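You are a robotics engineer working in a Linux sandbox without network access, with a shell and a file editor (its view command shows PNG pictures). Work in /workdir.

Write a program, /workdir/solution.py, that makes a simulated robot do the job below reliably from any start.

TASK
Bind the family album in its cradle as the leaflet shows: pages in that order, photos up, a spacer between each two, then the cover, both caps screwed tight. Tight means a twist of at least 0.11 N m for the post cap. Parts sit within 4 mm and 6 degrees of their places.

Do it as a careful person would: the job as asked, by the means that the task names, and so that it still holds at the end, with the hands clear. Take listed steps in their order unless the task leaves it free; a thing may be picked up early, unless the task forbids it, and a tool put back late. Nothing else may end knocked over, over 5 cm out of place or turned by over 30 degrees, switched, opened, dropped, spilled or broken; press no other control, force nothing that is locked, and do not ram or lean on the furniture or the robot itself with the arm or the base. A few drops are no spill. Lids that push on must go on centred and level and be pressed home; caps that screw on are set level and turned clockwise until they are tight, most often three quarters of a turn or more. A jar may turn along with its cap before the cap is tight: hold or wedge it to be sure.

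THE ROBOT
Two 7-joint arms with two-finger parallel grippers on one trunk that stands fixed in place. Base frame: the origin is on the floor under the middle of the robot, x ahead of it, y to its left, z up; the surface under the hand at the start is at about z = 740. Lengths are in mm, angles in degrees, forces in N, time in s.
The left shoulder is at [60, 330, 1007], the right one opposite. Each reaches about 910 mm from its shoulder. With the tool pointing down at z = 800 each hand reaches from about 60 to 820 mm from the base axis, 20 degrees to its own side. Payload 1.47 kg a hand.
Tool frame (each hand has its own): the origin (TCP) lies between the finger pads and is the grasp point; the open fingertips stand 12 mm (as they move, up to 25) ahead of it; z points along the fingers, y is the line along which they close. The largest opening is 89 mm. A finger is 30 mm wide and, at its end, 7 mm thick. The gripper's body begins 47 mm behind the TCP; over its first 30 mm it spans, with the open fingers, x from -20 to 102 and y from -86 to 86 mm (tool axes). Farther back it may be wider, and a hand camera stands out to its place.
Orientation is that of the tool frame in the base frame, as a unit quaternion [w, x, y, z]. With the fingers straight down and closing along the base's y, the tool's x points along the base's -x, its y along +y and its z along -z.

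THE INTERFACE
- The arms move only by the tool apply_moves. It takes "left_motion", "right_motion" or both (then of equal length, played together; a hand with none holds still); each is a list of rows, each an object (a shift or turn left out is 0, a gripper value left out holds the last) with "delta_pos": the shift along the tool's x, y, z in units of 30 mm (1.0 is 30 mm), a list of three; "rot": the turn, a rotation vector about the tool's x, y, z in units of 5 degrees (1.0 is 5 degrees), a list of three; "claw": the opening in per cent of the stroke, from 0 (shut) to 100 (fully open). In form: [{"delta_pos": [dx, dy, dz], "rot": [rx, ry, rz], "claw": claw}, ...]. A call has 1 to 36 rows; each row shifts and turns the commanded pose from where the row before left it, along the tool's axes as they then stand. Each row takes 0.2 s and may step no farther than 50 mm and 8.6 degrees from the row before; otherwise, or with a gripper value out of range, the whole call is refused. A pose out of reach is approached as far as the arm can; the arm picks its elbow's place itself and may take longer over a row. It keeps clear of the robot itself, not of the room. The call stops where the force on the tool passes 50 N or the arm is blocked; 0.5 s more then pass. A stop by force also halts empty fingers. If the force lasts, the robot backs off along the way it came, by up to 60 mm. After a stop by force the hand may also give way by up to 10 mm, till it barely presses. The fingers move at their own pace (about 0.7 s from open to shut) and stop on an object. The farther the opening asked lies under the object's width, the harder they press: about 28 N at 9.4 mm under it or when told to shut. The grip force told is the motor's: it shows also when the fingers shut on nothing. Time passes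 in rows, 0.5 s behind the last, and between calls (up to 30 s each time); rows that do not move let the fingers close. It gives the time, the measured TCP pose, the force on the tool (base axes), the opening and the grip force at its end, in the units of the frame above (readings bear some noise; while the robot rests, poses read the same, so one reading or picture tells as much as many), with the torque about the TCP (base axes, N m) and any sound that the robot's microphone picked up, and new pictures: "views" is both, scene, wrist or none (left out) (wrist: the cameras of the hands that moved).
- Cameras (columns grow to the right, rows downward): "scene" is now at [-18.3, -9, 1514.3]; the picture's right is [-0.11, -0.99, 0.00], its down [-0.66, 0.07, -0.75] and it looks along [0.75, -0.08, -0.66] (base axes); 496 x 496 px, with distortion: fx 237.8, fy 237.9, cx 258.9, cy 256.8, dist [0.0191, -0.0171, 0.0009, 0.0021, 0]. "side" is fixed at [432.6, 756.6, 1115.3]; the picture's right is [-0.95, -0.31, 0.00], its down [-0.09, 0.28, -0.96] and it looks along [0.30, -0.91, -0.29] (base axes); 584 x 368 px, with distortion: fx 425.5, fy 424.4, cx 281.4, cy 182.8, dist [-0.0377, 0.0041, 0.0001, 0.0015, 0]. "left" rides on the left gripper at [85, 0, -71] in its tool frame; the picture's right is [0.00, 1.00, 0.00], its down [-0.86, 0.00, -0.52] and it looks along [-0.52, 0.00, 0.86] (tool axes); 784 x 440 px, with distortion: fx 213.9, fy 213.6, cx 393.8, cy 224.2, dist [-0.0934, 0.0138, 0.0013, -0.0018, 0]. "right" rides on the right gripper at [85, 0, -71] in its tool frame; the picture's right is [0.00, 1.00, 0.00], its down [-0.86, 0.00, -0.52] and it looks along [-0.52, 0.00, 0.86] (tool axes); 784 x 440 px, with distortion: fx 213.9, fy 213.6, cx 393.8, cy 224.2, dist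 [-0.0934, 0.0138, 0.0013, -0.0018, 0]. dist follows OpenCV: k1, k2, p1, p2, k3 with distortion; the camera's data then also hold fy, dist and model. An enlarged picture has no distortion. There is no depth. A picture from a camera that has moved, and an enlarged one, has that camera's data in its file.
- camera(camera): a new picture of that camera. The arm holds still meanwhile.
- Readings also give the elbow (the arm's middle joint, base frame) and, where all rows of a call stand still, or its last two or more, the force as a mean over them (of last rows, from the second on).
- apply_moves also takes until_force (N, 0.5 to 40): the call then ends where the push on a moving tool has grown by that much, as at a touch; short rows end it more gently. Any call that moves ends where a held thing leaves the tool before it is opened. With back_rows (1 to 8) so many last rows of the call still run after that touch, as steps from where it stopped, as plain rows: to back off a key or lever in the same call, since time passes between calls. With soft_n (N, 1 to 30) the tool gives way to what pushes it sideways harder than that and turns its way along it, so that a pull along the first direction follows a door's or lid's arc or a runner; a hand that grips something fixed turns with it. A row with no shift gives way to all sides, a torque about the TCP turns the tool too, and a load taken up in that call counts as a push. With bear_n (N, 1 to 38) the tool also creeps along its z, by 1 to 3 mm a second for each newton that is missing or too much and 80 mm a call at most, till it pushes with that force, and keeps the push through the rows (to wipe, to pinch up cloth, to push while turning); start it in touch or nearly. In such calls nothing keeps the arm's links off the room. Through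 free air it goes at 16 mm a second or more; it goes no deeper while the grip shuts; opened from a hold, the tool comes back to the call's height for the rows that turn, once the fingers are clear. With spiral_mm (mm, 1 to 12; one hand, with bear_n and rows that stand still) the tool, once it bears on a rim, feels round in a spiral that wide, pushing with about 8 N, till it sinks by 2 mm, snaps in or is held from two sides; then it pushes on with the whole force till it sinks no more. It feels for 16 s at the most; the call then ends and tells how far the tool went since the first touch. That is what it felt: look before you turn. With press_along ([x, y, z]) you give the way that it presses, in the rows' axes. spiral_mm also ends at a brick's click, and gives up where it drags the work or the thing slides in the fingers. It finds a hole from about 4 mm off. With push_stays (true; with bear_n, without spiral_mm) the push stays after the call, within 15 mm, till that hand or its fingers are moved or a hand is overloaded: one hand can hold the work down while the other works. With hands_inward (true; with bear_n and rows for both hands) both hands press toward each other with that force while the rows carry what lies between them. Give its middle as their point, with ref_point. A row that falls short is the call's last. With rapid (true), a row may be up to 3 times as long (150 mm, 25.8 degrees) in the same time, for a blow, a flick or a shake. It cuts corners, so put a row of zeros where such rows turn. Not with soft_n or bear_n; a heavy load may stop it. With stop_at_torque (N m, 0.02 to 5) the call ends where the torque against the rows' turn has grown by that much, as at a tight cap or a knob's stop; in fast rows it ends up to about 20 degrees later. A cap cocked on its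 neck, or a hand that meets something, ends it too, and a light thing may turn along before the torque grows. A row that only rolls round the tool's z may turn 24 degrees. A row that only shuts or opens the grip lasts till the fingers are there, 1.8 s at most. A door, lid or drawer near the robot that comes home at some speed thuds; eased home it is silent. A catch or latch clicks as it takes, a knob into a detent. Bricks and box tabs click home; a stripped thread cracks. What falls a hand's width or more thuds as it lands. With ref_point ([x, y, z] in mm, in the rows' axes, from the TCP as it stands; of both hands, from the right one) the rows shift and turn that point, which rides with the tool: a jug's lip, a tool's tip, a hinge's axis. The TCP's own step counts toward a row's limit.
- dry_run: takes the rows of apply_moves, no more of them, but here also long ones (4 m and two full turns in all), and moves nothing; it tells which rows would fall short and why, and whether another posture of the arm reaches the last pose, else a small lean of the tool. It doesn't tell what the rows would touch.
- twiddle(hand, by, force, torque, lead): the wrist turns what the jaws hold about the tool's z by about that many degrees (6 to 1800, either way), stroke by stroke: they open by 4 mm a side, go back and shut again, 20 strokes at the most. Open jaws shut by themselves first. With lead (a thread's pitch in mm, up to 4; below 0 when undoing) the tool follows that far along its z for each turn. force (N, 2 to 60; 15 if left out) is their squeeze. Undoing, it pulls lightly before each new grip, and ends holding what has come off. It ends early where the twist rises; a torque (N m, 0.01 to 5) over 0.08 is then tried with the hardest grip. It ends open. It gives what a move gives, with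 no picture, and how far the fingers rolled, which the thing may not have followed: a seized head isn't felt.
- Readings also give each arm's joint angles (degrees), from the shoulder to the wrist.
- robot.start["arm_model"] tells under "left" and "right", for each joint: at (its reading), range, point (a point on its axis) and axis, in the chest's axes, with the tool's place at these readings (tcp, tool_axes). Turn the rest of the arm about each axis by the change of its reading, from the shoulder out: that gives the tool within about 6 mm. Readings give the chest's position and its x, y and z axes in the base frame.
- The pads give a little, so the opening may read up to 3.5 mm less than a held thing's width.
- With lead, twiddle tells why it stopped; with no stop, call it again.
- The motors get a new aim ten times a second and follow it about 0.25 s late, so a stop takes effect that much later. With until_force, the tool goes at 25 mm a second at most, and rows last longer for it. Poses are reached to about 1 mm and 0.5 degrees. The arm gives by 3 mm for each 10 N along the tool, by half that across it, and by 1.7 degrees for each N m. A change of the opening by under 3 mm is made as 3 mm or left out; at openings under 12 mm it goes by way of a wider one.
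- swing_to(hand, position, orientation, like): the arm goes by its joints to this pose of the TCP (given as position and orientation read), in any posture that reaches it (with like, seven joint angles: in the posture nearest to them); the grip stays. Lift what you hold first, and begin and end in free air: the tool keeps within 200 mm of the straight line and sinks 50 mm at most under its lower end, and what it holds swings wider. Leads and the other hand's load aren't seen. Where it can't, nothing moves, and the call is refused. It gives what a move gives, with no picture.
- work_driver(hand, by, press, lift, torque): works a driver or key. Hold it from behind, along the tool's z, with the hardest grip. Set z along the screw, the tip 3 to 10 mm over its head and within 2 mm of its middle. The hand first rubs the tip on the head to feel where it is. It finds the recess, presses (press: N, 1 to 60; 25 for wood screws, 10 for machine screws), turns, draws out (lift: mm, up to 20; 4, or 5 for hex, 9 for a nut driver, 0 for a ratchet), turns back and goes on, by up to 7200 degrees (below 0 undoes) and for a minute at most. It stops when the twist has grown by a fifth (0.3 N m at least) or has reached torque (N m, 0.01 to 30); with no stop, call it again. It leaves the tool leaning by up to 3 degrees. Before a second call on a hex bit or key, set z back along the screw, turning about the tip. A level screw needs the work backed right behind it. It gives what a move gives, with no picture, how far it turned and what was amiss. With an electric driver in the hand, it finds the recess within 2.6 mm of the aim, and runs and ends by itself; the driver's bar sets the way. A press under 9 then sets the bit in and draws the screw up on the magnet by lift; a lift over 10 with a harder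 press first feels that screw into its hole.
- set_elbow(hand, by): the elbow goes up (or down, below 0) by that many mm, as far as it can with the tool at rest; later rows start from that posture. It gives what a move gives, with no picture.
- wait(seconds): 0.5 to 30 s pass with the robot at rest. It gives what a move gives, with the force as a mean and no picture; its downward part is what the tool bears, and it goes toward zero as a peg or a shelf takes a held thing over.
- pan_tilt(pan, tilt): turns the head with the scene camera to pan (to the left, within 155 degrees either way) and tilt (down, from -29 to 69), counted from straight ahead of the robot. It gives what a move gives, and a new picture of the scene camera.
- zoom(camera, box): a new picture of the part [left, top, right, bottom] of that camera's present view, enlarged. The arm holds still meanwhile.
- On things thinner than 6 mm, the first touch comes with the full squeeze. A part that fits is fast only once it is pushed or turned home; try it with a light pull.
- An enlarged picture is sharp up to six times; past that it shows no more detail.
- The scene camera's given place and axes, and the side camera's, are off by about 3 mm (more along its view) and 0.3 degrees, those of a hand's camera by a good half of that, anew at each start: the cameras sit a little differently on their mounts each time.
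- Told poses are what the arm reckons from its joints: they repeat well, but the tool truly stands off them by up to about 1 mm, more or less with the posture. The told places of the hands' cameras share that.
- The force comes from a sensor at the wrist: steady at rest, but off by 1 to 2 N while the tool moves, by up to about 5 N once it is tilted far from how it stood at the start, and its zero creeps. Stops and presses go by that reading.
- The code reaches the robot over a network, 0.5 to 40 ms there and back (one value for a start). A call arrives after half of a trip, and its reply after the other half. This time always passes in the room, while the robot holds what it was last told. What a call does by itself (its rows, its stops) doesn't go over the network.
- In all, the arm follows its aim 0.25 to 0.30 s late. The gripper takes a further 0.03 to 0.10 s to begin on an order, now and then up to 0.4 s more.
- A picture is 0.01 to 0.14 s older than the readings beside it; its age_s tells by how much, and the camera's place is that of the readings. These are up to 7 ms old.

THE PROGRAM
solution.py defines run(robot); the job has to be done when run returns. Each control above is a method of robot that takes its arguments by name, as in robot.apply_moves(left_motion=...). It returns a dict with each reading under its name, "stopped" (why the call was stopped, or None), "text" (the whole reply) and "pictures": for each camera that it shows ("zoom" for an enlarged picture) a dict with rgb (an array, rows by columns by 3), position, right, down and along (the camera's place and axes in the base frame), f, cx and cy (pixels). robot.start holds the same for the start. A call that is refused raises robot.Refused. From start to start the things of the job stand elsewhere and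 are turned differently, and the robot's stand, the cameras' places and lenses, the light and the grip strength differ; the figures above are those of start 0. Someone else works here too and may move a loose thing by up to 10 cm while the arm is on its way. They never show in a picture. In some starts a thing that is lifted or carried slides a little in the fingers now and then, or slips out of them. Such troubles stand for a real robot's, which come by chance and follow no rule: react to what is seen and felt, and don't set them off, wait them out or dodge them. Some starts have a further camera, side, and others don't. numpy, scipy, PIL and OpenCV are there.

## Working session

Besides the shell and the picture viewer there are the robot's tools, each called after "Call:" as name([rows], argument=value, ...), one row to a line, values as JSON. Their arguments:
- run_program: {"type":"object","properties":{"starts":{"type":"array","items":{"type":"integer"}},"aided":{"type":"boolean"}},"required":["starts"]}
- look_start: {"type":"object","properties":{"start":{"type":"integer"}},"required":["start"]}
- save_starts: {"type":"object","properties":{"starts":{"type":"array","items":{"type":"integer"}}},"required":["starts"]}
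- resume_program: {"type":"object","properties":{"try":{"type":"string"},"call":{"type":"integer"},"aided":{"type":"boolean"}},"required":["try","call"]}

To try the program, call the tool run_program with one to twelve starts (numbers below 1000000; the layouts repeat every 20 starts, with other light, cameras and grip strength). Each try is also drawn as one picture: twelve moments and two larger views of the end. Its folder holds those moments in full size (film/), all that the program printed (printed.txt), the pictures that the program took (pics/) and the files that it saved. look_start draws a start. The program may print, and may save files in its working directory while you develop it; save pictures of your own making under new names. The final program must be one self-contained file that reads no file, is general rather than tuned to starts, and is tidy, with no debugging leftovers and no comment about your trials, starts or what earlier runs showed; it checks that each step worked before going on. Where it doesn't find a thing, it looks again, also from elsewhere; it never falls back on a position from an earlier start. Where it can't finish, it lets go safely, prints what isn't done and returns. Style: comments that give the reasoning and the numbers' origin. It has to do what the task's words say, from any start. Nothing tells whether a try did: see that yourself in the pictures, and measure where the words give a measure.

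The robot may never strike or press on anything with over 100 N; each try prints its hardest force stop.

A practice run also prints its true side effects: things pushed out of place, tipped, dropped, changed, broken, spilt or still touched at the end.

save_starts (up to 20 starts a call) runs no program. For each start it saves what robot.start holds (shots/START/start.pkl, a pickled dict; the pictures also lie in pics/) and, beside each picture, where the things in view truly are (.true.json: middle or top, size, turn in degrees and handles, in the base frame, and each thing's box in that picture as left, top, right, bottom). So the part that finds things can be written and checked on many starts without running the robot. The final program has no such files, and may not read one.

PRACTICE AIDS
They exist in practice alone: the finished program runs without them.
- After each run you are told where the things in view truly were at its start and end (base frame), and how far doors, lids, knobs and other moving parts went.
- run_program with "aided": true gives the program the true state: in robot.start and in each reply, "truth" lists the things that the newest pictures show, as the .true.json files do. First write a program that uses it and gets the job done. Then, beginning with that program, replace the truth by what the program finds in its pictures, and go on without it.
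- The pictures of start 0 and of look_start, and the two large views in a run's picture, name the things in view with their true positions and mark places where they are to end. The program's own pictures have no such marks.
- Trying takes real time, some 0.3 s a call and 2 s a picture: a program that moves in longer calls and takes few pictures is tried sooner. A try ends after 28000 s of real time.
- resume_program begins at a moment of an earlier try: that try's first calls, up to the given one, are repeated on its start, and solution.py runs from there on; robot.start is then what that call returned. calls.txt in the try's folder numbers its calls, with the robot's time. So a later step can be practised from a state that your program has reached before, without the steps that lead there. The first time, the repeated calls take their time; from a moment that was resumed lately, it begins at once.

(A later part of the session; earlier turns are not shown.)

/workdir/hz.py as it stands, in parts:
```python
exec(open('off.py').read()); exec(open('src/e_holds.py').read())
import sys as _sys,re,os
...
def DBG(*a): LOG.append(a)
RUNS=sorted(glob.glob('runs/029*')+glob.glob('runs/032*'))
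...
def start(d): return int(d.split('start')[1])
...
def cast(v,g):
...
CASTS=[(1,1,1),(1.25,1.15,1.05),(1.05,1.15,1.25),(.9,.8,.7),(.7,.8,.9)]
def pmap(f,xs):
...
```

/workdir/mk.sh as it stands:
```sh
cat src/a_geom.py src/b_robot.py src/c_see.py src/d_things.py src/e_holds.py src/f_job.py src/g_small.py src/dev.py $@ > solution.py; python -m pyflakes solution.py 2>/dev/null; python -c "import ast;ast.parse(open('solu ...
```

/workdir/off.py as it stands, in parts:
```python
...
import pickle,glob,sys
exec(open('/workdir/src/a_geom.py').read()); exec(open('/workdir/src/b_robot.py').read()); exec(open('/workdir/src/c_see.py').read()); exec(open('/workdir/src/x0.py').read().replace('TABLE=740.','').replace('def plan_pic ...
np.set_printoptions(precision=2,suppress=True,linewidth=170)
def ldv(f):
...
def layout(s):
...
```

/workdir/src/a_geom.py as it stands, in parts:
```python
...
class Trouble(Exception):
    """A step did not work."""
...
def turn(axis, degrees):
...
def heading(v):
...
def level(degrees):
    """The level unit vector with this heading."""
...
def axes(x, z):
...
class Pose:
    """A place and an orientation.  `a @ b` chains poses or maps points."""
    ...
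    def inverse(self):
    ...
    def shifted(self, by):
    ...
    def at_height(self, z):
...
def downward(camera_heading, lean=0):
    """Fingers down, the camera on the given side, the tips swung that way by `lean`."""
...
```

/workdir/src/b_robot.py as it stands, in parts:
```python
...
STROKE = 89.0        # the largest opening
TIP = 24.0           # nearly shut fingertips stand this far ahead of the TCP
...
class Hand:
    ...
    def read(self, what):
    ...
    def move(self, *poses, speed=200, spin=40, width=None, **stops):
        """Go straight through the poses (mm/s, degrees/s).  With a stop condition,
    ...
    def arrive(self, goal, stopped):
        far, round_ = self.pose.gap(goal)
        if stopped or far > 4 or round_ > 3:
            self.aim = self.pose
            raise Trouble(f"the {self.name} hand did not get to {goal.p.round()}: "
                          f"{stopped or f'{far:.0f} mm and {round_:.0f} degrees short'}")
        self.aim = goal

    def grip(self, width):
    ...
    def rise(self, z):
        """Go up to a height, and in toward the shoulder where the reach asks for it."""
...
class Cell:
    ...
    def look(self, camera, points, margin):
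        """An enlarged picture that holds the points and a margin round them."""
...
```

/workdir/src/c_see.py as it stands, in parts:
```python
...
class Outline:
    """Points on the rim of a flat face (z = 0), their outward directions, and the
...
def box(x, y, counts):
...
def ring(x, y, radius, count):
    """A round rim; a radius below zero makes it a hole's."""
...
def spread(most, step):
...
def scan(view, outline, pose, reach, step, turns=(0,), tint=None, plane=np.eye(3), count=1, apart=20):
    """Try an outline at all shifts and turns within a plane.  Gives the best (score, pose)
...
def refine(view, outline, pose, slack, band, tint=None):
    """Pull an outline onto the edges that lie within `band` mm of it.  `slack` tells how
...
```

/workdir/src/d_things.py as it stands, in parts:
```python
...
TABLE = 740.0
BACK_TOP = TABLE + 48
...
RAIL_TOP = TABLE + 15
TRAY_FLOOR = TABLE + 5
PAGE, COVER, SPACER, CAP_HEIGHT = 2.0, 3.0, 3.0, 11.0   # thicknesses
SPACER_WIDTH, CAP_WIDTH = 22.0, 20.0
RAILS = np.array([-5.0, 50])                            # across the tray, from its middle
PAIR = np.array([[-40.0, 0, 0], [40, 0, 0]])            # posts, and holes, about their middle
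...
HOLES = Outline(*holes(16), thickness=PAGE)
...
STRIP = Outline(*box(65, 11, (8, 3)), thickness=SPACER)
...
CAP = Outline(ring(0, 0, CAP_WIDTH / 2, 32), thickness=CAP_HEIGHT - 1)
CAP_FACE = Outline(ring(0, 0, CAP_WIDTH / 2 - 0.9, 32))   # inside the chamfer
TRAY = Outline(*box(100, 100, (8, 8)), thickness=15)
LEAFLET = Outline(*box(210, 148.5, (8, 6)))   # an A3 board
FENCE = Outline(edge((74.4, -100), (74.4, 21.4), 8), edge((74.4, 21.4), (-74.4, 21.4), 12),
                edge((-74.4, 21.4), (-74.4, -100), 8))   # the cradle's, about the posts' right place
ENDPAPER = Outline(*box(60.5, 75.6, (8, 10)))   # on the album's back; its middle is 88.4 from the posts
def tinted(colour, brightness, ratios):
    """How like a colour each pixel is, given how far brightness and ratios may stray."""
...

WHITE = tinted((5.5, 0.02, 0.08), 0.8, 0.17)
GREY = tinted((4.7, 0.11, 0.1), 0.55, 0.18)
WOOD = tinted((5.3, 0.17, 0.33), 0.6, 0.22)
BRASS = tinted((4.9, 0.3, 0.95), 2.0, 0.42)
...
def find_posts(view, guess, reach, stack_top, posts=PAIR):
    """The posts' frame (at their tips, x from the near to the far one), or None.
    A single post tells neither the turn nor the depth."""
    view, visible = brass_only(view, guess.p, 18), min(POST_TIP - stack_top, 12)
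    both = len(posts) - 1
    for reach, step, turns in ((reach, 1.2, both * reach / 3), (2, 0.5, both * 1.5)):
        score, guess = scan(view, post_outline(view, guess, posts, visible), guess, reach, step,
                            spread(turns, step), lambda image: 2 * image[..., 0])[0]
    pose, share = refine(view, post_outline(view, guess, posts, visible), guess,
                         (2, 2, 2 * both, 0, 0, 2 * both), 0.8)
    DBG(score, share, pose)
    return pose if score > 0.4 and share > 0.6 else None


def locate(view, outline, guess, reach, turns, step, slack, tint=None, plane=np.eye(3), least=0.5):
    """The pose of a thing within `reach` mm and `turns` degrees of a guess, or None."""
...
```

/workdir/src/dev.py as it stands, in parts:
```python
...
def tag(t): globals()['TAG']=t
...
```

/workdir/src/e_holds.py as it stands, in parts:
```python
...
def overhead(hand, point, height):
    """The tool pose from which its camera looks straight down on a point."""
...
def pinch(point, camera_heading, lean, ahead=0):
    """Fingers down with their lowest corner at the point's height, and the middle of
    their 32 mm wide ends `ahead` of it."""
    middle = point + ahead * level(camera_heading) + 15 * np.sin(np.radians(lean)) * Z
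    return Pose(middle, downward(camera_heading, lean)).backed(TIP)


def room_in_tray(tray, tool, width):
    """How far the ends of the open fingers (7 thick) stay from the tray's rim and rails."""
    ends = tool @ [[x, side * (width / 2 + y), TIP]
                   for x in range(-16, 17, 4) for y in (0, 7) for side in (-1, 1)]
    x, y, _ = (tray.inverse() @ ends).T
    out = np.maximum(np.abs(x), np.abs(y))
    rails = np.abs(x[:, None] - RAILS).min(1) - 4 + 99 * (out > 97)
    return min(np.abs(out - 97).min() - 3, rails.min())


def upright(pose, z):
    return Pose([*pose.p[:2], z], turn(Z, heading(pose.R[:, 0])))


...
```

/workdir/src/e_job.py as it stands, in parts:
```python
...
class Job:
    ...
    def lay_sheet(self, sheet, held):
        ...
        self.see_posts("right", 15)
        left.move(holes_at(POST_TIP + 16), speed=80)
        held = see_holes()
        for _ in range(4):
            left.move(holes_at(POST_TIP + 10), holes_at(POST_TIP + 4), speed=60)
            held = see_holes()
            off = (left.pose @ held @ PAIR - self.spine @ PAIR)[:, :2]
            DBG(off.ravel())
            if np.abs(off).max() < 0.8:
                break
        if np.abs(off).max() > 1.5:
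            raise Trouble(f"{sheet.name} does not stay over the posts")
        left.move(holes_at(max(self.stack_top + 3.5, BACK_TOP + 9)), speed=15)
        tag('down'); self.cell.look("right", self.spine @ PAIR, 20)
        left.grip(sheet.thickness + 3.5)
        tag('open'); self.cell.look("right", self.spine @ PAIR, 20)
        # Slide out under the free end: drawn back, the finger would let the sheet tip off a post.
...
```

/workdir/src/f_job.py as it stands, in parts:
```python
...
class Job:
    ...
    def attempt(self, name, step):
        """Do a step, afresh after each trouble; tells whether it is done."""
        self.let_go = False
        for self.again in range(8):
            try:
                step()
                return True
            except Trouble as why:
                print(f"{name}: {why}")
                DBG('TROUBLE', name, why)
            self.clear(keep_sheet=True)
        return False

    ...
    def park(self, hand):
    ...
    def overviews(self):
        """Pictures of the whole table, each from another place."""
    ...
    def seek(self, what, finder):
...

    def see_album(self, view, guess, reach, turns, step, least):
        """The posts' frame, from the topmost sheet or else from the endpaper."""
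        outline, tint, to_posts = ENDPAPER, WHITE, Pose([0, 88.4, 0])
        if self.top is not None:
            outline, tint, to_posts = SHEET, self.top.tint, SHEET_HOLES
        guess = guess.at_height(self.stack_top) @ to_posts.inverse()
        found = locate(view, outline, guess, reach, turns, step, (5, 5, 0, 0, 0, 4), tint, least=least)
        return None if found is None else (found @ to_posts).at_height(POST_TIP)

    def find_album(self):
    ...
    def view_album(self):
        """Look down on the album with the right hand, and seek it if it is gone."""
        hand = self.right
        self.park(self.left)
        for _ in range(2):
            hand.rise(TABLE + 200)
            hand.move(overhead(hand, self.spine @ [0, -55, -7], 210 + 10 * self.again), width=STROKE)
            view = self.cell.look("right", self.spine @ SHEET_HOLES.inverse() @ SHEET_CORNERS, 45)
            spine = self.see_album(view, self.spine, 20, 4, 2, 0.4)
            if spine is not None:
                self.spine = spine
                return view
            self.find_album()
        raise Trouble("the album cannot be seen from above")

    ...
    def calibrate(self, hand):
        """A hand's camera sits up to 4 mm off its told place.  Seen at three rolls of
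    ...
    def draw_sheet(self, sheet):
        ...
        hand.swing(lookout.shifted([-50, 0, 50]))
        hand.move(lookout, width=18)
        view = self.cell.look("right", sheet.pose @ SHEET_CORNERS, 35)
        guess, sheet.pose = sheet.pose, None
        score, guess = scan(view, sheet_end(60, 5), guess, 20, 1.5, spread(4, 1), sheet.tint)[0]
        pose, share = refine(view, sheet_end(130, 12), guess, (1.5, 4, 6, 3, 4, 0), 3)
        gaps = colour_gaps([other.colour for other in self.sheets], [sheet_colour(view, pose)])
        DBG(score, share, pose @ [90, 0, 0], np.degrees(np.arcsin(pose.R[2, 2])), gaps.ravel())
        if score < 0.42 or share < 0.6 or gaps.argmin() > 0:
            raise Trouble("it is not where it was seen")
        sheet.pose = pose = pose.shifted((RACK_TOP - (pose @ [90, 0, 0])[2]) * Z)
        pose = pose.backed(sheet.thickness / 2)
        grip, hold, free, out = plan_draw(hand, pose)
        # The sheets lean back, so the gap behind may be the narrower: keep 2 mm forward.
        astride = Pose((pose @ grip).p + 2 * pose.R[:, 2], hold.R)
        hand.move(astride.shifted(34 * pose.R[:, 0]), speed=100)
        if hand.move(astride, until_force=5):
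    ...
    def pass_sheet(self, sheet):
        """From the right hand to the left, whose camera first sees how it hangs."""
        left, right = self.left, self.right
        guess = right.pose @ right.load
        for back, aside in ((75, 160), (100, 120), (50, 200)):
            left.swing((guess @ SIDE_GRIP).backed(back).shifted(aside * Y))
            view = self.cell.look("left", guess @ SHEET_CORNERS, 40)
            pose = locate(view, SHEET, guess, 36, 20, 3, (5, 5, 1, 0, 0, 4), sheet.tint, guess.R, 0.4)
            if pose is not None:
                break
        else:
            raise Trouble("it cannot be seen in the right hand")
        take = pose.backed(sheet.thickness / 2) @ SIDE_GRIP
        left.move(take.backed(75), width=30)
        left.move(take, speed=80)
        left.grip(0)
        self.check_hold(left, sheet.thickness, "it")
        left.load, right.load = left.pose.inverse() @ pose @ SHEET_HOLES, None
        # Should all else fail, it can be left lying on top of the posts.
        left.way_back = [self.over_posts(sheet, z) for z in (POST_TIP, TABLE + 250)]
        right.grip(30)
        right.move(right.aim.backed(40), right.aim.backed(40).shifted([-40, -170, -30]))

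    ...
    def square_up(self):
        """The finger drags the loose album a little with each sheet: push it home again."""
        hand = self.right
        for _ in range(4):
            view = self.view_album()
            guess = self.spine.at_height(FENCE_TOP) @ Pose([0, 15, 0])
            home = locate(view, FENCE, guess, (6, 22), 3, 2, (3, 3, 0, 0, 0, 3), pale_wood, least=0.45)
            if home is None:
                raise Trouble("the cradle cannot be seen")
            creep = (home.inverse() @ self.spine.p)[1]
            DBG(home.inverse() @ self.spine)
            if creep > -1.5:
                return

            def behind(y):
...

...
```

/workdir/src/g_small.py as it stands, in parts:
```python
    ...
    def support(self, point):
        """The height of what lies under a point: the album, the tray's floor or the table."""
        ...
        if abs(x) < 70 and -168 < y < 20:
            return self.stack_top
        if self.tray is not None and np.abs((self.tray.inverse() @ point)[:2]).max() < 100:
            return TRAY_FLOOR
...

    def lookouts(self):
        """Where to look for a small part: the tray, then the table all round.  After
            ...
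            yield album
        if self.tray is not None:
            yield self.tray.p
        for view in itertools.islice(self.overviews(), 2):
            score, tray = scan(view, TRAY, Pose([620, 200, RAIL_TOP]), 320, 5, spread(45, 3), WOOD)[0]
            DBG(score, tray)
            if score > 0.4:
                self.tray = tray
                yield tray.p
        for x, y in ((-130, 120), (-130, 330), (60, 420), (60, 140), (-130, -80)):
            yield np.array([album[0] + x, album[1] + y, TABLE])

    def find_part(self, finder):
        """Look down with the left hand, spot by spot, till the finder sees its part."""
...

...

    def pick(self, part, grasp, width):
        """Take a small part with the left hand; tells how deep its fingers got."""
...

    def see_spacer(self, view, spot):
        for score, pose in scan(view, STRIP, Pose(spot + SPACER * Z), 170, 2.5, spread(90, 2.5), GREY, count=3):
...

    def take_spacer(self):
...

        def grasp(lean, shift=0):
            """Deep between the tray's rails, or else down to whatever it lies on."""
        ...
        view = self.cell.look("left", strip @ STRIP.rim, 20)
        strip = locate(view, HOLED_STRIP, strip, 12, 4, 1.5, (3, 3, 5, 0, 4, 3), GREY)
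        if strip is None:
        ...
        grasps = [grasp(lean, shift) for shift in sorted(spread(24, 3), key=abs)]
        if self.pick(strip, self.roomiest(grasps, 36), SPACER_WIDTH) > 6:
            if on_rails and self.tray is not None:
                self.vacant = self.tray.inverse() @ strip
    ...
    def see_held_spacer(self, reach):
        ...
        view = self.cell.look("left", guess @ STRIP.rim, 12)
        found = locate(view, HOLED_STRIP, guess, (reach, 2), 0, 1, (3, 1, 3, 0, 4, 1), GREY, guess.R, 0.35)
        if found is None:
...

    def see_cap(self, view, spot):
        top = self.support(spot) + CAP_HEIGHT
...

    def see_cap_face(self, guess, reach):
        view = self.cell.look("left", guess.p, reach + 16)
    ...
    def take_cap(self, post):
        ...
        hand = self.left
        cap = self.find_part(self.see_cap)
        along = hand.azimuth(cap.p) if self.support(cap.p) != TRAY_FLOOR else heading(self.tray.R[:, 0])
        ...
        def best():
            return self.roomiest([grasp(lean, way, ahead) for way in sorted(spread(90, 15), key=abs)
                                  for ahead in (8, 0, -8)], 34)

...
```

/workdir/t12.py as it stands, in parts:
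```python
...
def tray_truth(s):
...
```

View /workdir/v/caps.png

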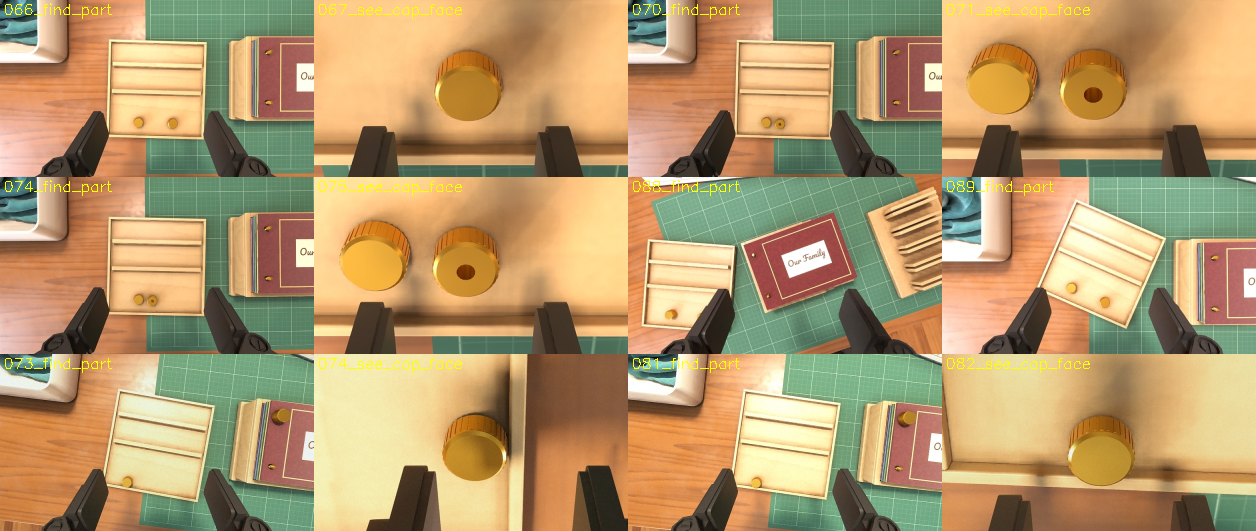

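```bash
cd /workdir && mkdir -p bak && cp -r src bak/src_032 && python - <<'EOF'
import re
def sub(f,a,b,n=1):
    s=open('src/'+f).read(); assert s.count(a)>=1,(f,a); assert n==0 or s.count(a)==n,(f,a,s.count(a)); open('src/'+f,'w').write(s.replace(a,b))
sub('d_things.py','WHITE = tinted((5.5, 0.02, 0.08), 0.8, 0.17)','WHITE = tinted((5.45, 0.05, 0.14), 0.8, 0.22)')
sub('d_things.py','GREY = tinted((4.7, 0.11, 0.1), 0.55, 0.18)','GREY = tinted((4.9, 0.11, 0.1), 0.55, 0.2)')
sub('d_things.py','score > 0.4 and share > 0.6 else None','score > 0.28 and share > 0.6 else None')
sub('d_things.py','CAP_FACE = Outline(ring(0, 0, CAP_WIDTH / 2 - 0.9, 32))   # inside the chamfer\n',
 '''CAP_FACE = Outline(ring(0, 0, CAP_WIDTH / 2 - 0.9, 32))   # inside the chamfer
BORE = Outline(ring(0, 0, -2.6, 16))
CAP_SIDE = Outline(*box(CAP_HEIGHT / 2, CAP_WIDTH / 2, (5, 10)))   # lying with its axis along x
''')
sub('b_robot.py','far > 4 or round_ > 3','far > 6 or round_ > 3')
s=open('src/e_holds.py').read()
i=s.index('def room_in_tray'); j=s.index('def upright')
s=s[:i]+'''def rods(pose, radius, *lines):
    """Obstacles for the fingers: level lines (x, y, x, y in a pose's frame), so thick."""
    return [(*(pose @ [[x0, y0, 0], [x1, y1, 0]])[:, :2], radius) for x0, y0, x1, y1 in lines]


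def room(tool, width, held, obstacles):
    """How far the fingers' ends (32 by 7) stay from obstacles as they shut on a part."""
    ends = (tool @ [[x, side * y, TIP] for x in range(-16, 17, 4) for side in (-1, 1)
                    for y in np.linspace(held / 2, width / 2 + 7, 5)])[:, :2]
    gaps = []
    for a, b, radius in obstacles:
        share = np.clip((ends - a) @ (b - a) / ((b - a) @ (b - a) + 1e-6), 0, 1)
        gaps.append(np.linalg.norm(ends - a - np.outer(share, b - a), axis=1).min() - radius)
    return min(gaps)


'''+s[j:]
s=s.replace("15 * np.sin(np.radians(lean)) * Z","15 * abs(np.sin(np.radians(lean))) * Z")
open('src/e_holds.py','w').write(s)

sub('f_job.py','except Trouble as why:\n                print(f"{name}: {why}")','except (Trouble, ValueError, cv2.error) as why:\n                print(f"{name}: {why}")')
sub('f_job.py','20, 4, 2, 0.4)','20, 4, 2, 0.3)')
sub('f_job.py','guess.R, 0.4)','guess.R, 0.27)')
sub('f_job.py','pale_wood, least=0.45)','pale_wood, least=0.35)')
sub('f_job.py','''        if score < 0.42 or share < 0.6 or gaps.argmin() > 0:''','''        # Should the rack have been shifted, this would be a neighbour, whose colour fits
        # better by 0.1 or so; the cameras' own differences make up to 0.02.
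        if score < 0.35 or share < 0.6 or gaps[0] > gaps.min() + 0.03 * (1 + self.again):''')
sub('f_job.py','''    def see_album(self''','''    def see_tray(self, view):
        anywhere = Pose([620, 200, RAIL_TOP])
        score, tray = scan(view, TRAY, anywhere, 320, 5, spread(45, 3), pale_wood)[0]
        DBG(score, tray)
        return tray if score > 0.35 else None

    def see_album(self''')
sub('f_job.py','''        self.find_album()
        self.calibrate(self.left)''','''        self.tray = self.seek("the tray", self.see_tray)
        self.find_album()
        self.calibrate(self.left)''')
EOF
cat > t16.py <<'EOF'
exec(open('hz.py').read())
exec(open('t12.py').read().split('LOG=[]')[1].split("if __name__")[0])
def one(d):
    out=[]; s=start(d); T=tray_truth(s)
    v=ldv(sorted(glob.glob(d+'/001*.pkl'))[0])
    A=[t for t in layout(s) if t['name']=='album back'][0]
    for g in CASTS:
        w=cast(v,g); r=[]
        for tint in (WOOD,pale_wood):
            c=scan(w,TRAY,Pose([620,200,RAIL_TOP]),320,5,spread(45,3),tint,count=2,apart=60)
            r.append('%.2f/%.2f e%.0f'%(c[0][0],c[1][0],np.linalg.norm((c[0][1].p-T.p)[:2])))
        c=scan(w,ENDPAPER,Pose([620,0,BACK_TOP]),300,4,spread(30,2.4),WHITE,count=2,apart=60)
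        r.append('A %.2f/%.2f e%.0f'%(c[0][0],c[1][0],np.linalg.norm(c[0][1].p[:2]-A['centre'][:2])))
        guess = Pose([900, 0, TABLE + 131], turn(Y, 30) @ axes(-Y, -X))
        c=scan(w, LEAFLET, guess, 320, 8, spread(36, 3), WHITE,count=2,apart=80)
        r.append('L %.2f/%.2f %s'%(c[0][0],c[1][0],c[0][1].p[:2].round()))
        out.append('%s %s'%(d[5:],' | '.join(r)))
    return out
for o in pmap(one,[r for r in RUNS if start(r) in (16,3,19,12,7,1)]):
    for l in o: print(l)
EOF
python -c "
exec(open('off.py').read())
print(set(t['name'] for t in layout(0)))"; time python t16.py
```

```text
{'album cover', 'spacer strip', 'album back', 'binding tray', 'post cap', 'binding cradle', 'album page', 'page rack'}multiprocessing.pool.RemoteTraceback: 
"""
Traceback (most recent call last):
  File "/workdir/t16.py", line 11, in one
    r.append('%.2f/%.2f e%.0f'%(c[0][0],c[1][0],np.linalg.norm((c[0][1].p-T.p)[:2])))
                                                                          ^^^
AttributeError: 'NoneType' object has no attribute 'p'
"""

The above exception was the direct cause of the following exception:

Traceback (most recent call last):
  File "/workdir/t16.py", line 19, in <module>
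    for o in pmap(one,[r for r in RUNS if start(r) in (16,3,19,12,7,1)]):
             ~~~~^^^^^^^^^^^^^^^^^^^^^^^^^^^^^^^^^^^^^^^^^^^^^^^^^^^^^^^
  File "<string>", line 27, in pmap
AttributeError: 'NoneType' object has no attribute 'p'

real	0m25.207s
user	0m41.636s
sys	0m0.168s
```

```bash
cd /workdir && sed -i "s/T=tray_truth(s)/T=tray_truth(s) or tray_truth(0)/" t16.py && sed -i "s/A=\[t for t in layout(s) if t\['name'\]=='album back'\]\[0\]/A=([t for t in layout(s) if t['name']=='album back']+[{'centre':[0,0]}])[0]/" t16.py && time python t16.py
```

```text
029_start1 0.52/0.40 e5 | 0.78/0.55 e4 | A 0.77/0.52 e6 | L 0.87/0.52 [836.  80.]
029_start1 0.47/0.40 e9 | 0.74/0.53 e4 | A 0.75/0.50 e6 | L 0.85/0.51 [836.  80.]
029_start1 0.38/0.32 e9 | 0.71/0.53 e5 | A 0.69/0.52 e6 | L 0.76/0.47 [836.  80.]
029_start1 0.74/0.48 e4 | 0.75/0.52 e4 | A 0.89/0.41 e6 | L 0.79/0.45 [836.  80.]
029_start1 0.22/0.21 e161 | 0.56/0.42 e4 | A 0.43/0.39 e281 | L 0.42/0.31 [836.  80.]
029_start3 0.75/0.47 e5 | 0.76/0.51 e5 | A 0.77/0.47 e9 | L 0.80/0.46 [820. 224.]
029_start3 0.68/0.39 e5 | 0.69/0.49 e5 | A 0.74/0.53 e9 | L 0.79/0.45 [812. 216.]
029_start3 0.59/0.48 e5 | 0.77/0.53 e5 | A 0.63/0.55 e11 | L 0.72/0.40 [820. 224.]
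029_start3 0.58/0.43 e0 | 0.58/0.49 e0 | A 0.84/0.45 e9 | L 0.86/0.50 [812. 216.]
029_start3 0.41/0.40 e262 | 0.60/0.43 e5 | A 0.45/0.36 e287 | L 0.34/0.23 [844. 240.]
029_start7 0.75/0.49 e6 | 0.77/0.58 e6 | A 0.90/0.53 e8 | L 0.90/0.48 [916. 248.]
029_start7 0.77/0.55 e6 | 0.77/0.59 e6 | A 0.90/0.53 e8 | L 0.93/0.49 [916. 248.]
029_start7 0.64/0.43 e4 | 0.80/0.62 e6 | A 0.74/0.44 e8 | L 0.72/0.41 [916. 248.]
029_start7 0.56/0.45 e6 | 0.56/0.48 e6 | A 0.76/0.43 e8 | L 0.81/0.43 [916. 248.]
029_start7 0.36/0.22 e6 | 0.65/0.44 e6 | A 0.49/0.31 e8 | L 0.39/0.27 [908. 248.]
032_start12 0.79/0.44 e186 | 0.83/0.56 e186 | A 0.91/0.55 e11 | L 0.87/0.52 [868. 112.]
032_start12 0.73/0.41 e186 | 0.77/0.52 e186 | A 0.86/0.52 e11 | L 0.84/0.50 [868. 112.]
032_start12 0.63/0.42 e190 | 0.86/0.54 e186 | A 0.74/0.53 e11 | L 0.76/0.45 [868. 112.]
032_start12 0.78/0.47 e186 | 0.78/0.51 e186 | A 0.90/0.52 e11 | L 0.88/0.49 [868. 112.]
032_start12 0.37/0.26 e190 | 0.75/0.42 e186 | A 0.49/0.43 e248 | L 0.37/0.29 [900. 128.]
032_start16 0.78/0.53 e9 | 0.78/0.56 e9 | A 0.90/0.56 e10 | L 0.86/0.54 [844.  64.]
032_start16 0.71/0.54 e9 | 0.71/0.54 e9 | A 0.77/0.49 e10 | L 0.77/0.47 [852.  64.]
032_start16 0.76/0.43 e9 | 0.82/0.57 e9 | A 0.92/0.55 e10 | L 0.85/0.54 [844.  64.]
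032_start16 0.48/0.44 e268 | 0.48/0.44 e268 | A 0.36/0.27 e7 | L 0.46/0.27 [852.  64.]
032_start16 0.45/0.24 e9 | 0.59/0.47 e9 | A 0.84/0.38 e10 | L 0.63/0.40 [844.  64.]
032_start19 0.65/0.51 e75 | 0.69/0.58 e75 | A 0.91/0.52 e10 | L 0.91/0.53 [892.  16.]
032_start19 0.62/0.46 e75 | 0.64/0.56 e75 | A 0.91/0.52 e10 | L 0.91/0.52 [892.  16.]
032_start19 0.50/0.40 e80 | 0.72/0.56 e75 | A 0.75/0.52 e10 | L 0.78/0.46 [892.  16.]
032_start19 0.54/0.49 e75 | 0.54/0.51 e75 | A 0.81/0.43 e10 | L 0.75/0.43 [892.  16.]
032_start19 0.33/0.24 e75 | 0.60/0.44 e75 | A 0.49/0.46 e236 | L 0.45/0.29 [892.  16.]
032_start3 0.74/0.46 e5 | 0.75/0.52 e5 | A 0.77/0.47 e9 | L 0.80/0.46 [820. 224.]
032_start3 0.68/0.40 e5 | 0.68/0.49 e5 | A 0.74/0.51 e9 | L 0.79/0.45 [820. 224.]
032_start3 0.57/0.47 e5 | 0.76/0.54 e5 | A 0.63/0.54 e11 | L 0.72/0.40 [820. 224.]
032_start3 0.56/0.43 e5 | 0.56/0.48 e5 | A 0.84/0.44 e9 | L 0.86/0.49 [812. 216.]
032_start3 0.40/0.39 e262 | 0.60/0.44 e7 | A 0.45/0.35 e287 | L 0.35/0.23 [844. 240.]
real	0m31.085s
user	0m54.422s
sys	0m0.169s
```

```bash
cd /workdir && python - <<'EOF'
def sub(f,a,b,n=1):
    s=open('src/'+f).read(); assert s.count(a)>=1,(f,a); assert n==0 or s.count(a)==n,(f,a,s.count(a)); open('src/'+f,'w').write(s.replace(a,b))
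def between(f,a,b,new):
    s=open('src/'+f).read(); i=s.index(a); j=s.index(b,i); open('src/'+f,'w').write(s[:i]+new+s[j:])
sub('f_job.py','return tray if score > 0.35','return tray if score > 0.5')
G='g_small.py'
sub(G,'if self.tray is not None and np.abs(','if np.abs(')
between(G,'        if self.tray is not None:\n            yield self.tray.p','        for x, y in ((-130','''        yield self.tray.p
        for view in itertools.islice(self.overviews(), 2):
            self.tray = self.see_tray(view) or self.tray
            yield self.tray.p
''')
between(G,'    def find_part(self','    def pick(self','''    def find_parts(self, finder):
        """Look down with the left hand, spot by spot, till the finder sees parts."""
        hand = self.left
        if self.again:
            self.view_album()
        self.park(self.right)
        for spot in self.lookouts():
            lookout = overhead(hand, spot, 260)
            if hand.aim.R[2, 2] > -0.6:
                self.park(hand)
            hand.rise(lookout.p[2])
            hand.move(lookout, width=STROKE)
            view = self.cell.look("left", spot, 170)
            found = finder(view, spot)
            if found:
                if np.linalg.norm((found[0].p - self.tray.p)[:2]) < 200:
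                    tray = locate(view, TRAY, self.tray, 100, 30, 4, (4, 4, 0, 0, 0, 3), pale_wood)
                    self.tray = tray or self.tray
                return found
        raise Trouble("it cannot be found")

    def roomiest(self, grasps, width, held, others):
        """Of grasps in their order of liking, the first that keeps 3 mm off the tray's rim
        and rails and off other parts.  After trouble the order changes."""
        rim = [(-97, s, 97, s) for s in (-97, 97)] + [(s, -97, s, 97) for s in (-97, 97)]
        rails = [(x, -94, x, 94) for x in RAILS]
        obstacles = rods(self.tray, 3, *rim) + rods(self.tray, 4, *rails) + others
        return max(grasps, key=lambda grasp: min(room(grasp, width, held, obstacles), 3 + self.again))

''')
between(G,'    def see_spacer(self','        def grasp(lean, shift=0)','''    def see_spacers(self, view, spot):
        """Grey bars; their holes tell them from the fingers and from shadows."""
        found = []
        for score, pose in scan(view, STRIP, Pose(spot + SPACER * Z), 170, 2.5, spread(90, 2.5), GREY, count=6):
            pose, share = refine(view, STRIP, pose, (3, 3, 6, 0, 0, 3), 5, GREY)
            DBG(score, share, pose, scan(view, HOLES, pose, 2, 0.7)[0][0])
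            if score > 0.35 and share > 0.75 and scan(view, HOLES, pose, 2, 0.7)[0][0] > 0.56:
                found.append(Pose(pose.p, turn(Z, (heading(pose.R[:, 0]) + 90) % 180 - 90)))
        return found

    def take_spacer(self):
        hand = self.left
        strip, *others = self.find_parts(self.see_spacers)
        others = [rod for other in others for rod in rods(other, SPACER_WIDTH / 2, (-58, 0, 58, 0))]

''')
sub(G,'(3, 3, 5, 0, 4, 3), GREY)','(3, 3, 5, 0, 4, 3), GREY, least=0.35)')
sub(G,'(3, 1, 3, 0, 4, 1), GREY, guess.R, 0.35)','(3, 1, 3, 0, 4, 1), GREY, guess.R, 0.3)')
sub(G,'self.roomiest(grasps, 36), SPACER_WIDTH) > 6:\n            if on_rails and self.tray is not None:','self.roomiest(grasps, 36, SPACER_WIDTH, others), SPACER_WIDTH) > 6:\n            if on_rails:')
sub(G,'self.find_part(self.see_cap)','self.find_parts(self.see_caps)[0]')
between(G,'    def see_cap(self','    def see_cap_face','''    def see_caps(self, view, spot):
        found = []
        top = self.support(spot) + CAP_HEIGHT
        for score, pose in scan(view, CAP, Pose(spot).at_height(top), 170, 2.5, tint=BRASS, count=4, apart=17):
            pose, share = refine(view, CAP, pose, (3, 3, 0, 0, 0, 0), 4, BRASS)
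            ray = pose.p - view.pose.p
            # On the cover it would lie higher, and so nearer to the camera.
            point = next(point for z in (self.stack_top, TRAY_FLOOR, TABLE)
                         for point in [view.pose.p + ray * (z + CAP_HEIGHT - view.pose.p[2]) / ray[2]]
                         if self.support(point) >= z)
            DBG(score, share, point)
            bound = any(np.linalg.norm((self.spine @ PAIR[i] - point)[:2]) < 12 for i in self.capped)
            if score > 0.6 and share > 0.75 and not bound:
                found.append(Pose(point))
        return found

''')
sub(G,'self.roomiest([grasp(lean, way, ahead) for way in sorted(spread(90, 15), key=abs)\n                                  for ahead in (8, 0, -8)], 34)','self.roomiest([grasp(lean, way, ahead) for way in sorted(spread(90, 15), key=abs)\n                                  for ahead in (8, 0, -8)], 34, CAP_WIDTH, [])')
EOF
cat > src/x5.py <<'EOF'

def run(robot):
    job=Job(robot); hand=job.left; self=job
    job.tray=job.seek('tray',job.see_tray); job.find_album(); job.calibrate(hand)
    caps=job.find_parts(job.see_caps)
    centre=caps[0].p-5.5*Z
    way=heading(job.tray.R[:,0])
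    for k in range(5):
        side=k%2
        grasp=pinch(Pose(centre).at_height(TRAY_FLOOR+0.5).p,way,-10,6)
        hand.move(pinch(centre+40*Z-10*level(way),way,10,6),width=34)
        tag('close%d'%k); job.cell.look('left',centre,30)
        hand.move(grasp.shifted(14*Z),speed=80)
        hand.move(grasp,until_force=4)
        hand.grip(0); DBG('w',hand.width)
        load=hand.pose.inverse()@centre
        hand.move(hand.aim.shifted(40*Z),speed=60)
        R=downward(way,65); spot=centre.copy(); spot[2]=TRAY_FLOOR+11.5
        down=Pose(spot-R@load,R)
        hand.move(down.shifted(45*Z)); tag('tilt%d'%k); job.cell.look('left',down.shifted(45*Z)@load,30)
        hand.move(down.shifted(8*Z),speed=60)
        t=hand.move(down,speed=15,until_force=3); DBG(t,hand.pose.p-down.p)
        hand.grip(28)
        tag('down%d'%k); job.cell.look('left',spot,30)
        hand.move(hand.aim.shifted(45*Z),speed=60)
        hand.move(overhead(hand,job.tray.p,260),width=STROKE)
        tag('far%d'%k); v=job.cell.look('left',job.tray.p,170)
        hand.move(overhead(hand,spot,150),width=STROKE)
        tag('over%d'%k); v=job.cell.look('left',spot,40)
        a=scan(v,CAP,Pose(spot).at_height(TRAY_FLOOR+11),30,1,tint=BRASS)[0]
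        b=scan(v,CAP_SIDE,Pose(spot).at_height(TRAY_FLOOR+12),30,1,spread(90,5),BRASS)[0]
        DBG(*a,*b)
        centre=(a[1].p-5.5*Z) if a[0]>b[0] else b[1].p-2*Z
        if b[0]>a[0]: way=(heading(b[1].R[:,0])+90)%180-90
EOF
sh mk.sh src/x5.py
```

```text
(no output)
```

Call:
run_program(starts=[3,7], aided=true)

```text
start 3: the program ran to its end; ended at 126 s after 106 calls; force stops 0; side effects: none; picture: runs/034_start3/film.png
truly, at the start (base frame, mm): album page middle [493.0, -163.0, 840.0], turned -10.0 degrees; spacer strip middle [572.0, 435.0, 756.0], turned -90.0 degrees; album page middle [576.0, -178.0, 840.0], turned -10.0 degrees; spacer strip middle [572.0, 380.0, 756.0], turned -90.0 degrees; album page middle [452.0, -156.0, 840.0], turned -10.0 degrees; spacer strip middle [572.0, 325.0, 756.0], turned -90.0 degrees; album page middle [536.0, -171.0, 840.0], turned -10.0 degrees; album cover middle [611.0, -184.0, 840.0], turned 169.0 degrees; post cap middle [482.0, 415.0, 750.0], turned 90.0 degrees; post cap middle [482.0, 345.0, 750.0], turned 90.0 degrees; album back middle [560.0, 120.0, 800.0], turned -90.0 degrees; page rack middle [529.0, -170.0, 758.0], turned -100.0 degrees; binding cradle middle [560.0, 120.0, 765.0], turned -90.0 degrees; binding tray middle [550.0, 380.0, 747.0], turned -90.0 degrees
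truly, at the end (base frame, mm): album page middle [493.0, -163.0, 840.0], turned -10.0 degrees; spacer strip middle [572.0, 436.0, 756.0], turned -90.0 degrees; album page middle [576.0, -178.0, 840.0], turned -10.0 degrees; spacer strip middle [572.0, 381.0, 756.0], turned -90.0 degrees; album page middle [452.0, -156.0, 840.0], turned -10.0 degrees; spacer strip middle [572.0, 326.0, 756.0], turned -90.0 degrees; album page middle [536.0, -171.0, 840.0], turned -10.0 degrees; album cover middle [611.0, -184.0, 840.0], turned 169.0 degrees; post cap middle [482.0, 416.0, 750.0], turned 90.0 degrees; post cap middle [471.0, 347.0, 755.0], turned 90.0 degrees; binding tray middle [550.0, 381.0, 747.0], turned -90.0 degrees; binding cradle middle [560.0, 120.0, 765.0], turned -90.0 degrees; album back middle [560.0, 120.0, 800.0], turned -90.0 degrees; album leaflet middle [842.0, 213.0, 873.0], turned -106.0 degrees; teal t-shirt middle [730.0, 673.0, 776.0], its own corners (two of the hem, then the upper outer ends) [[735.0, 594.0, 745.0], [727.0, 666.0, 745.0], [829.0, 723.0, 745.0], [654.0, 618.0, 745.0]], the middle of its top edge [753.0, 757.0, 749.0], 20% lying open; washing tub middle [740.0, 670.0, 775.0], turned 0.0 degrees

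start 7: the program crashed; ended at 92 s after 78 calls; force stops 0; side effects: album cap is still touched; picture: runs/034_start7/film.png
truly, at the start (base frame, mm): album page middle [605.0, -192.0, 840.0], turned 7.0 degrees; spacer strip middle [678.0, 436.0, 756.0], turned -101.0 degrees; album page middle [689.0, -183.0, 840.0], turned 7.0 degrees; spacer strip middle [668.0, 382.0, 756.0], turned -101.0 degrees; album page middle [563.0, -197.0, 840.0], turned 7.0 degrees; spacer strip middle [658.0, 328.0, 756.0], turned -101.0 degrees; album page middle [648.0, -187.0, 840.0], turned 7.0 degrees; album cover middle [724.0, -178.0, 840.0], turned -174.0 degrees; post cap middle [587.0, 441.0, 750.0], turned 64.0 degrees; post cap middle [564.0, 379.0, 750.0], turned -120.0 degrees; album back middle [660.0, 120.0, 800.0], turned -90.0 degrees; binding cradle middle [660.0, 120.0, 765.0], turned -90.0 degrees; page rack middle [641.0, -188.0, 758.0], turned -83.0 degrees; binding tray middle [646.0, 386.0, 747.0], turned -101.0 degrees
truly, at the end (base frame, mm): album page middle [605.0, -192.0, 840.0], turned 7.0 degrees; spacer strip middle [678.0, 436.0, 756.0], turned -101.0 degrees; album page middle [689.0, -183.0, 840.0], turned 7.0 degrees; spacer strip middle [668.0, 382.0, 756.0], turned -101.0 degrees; album page middle [563.0, -197.0, 840.0], turned 7.0 degrees; spacer strip middle [658.0, 328.0, 756.0], turned -101.0 degrees; album page middle [648.0, -187.0, 840.0], turned 7.0 degrees; album cover middle [724.0, -178.0, 840.0], turned -174.0 degrees; post cap middle [579.0, 441.0, 794.0], turned 80.0 degrees; post cap middle [564.0, 379.0, 750.0], turned -120.0 degrees; binding tray middle [647.0, 386.0, 747.0], turned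 -101.0 degrees; binding cradle middle [660.0, 120.0, 765.0], turned -90.0 degrees; album back middle [660.0, 120.0, 800.0], turned -90.0 degrees; teal t-shirt middle [830.0, 673.0, 776.0], its own corners (two of the hem, then the upper outer ends) [[835.0, 594.0, 745.0], [827.0, 666.0, 745.0], [929.0, 723.0, 745.0], [754.0, 619.0, 745.0]], the middle of its top edge [853.0, 758.0, 749.0], 20% lying open; washing tub middle [840.0, 670.0, 775.0], turned 0.0 degrees; album leaflet middle [933.0, 247.0, 873.0], turned -76.0 degrees
Traceback (most recent call last):
  File "solution.py", line 1448, in run
    hand.move(hand.aim.shifted(40*Z),speed=60)
    ~~~~~~~~~^^^^^^^^^^^^^^^^^^^^^^^^^^^^^^^^^
  File "solution.py", line 234, in move
    self.arrive(part[-1][1], stopped)
    ~~~~~~~~~~~^^^^^^^^^^^^^^^^^^^^^^
  File "solution.py", line 241, in arrive
    raise Trouble(f"the {self.name} hand did not get to {goal.p.round()}: "
<run_path>.Trouble: the left hand did not get to [591. 440. 812.]: 7 mm and 3 degrees short
```

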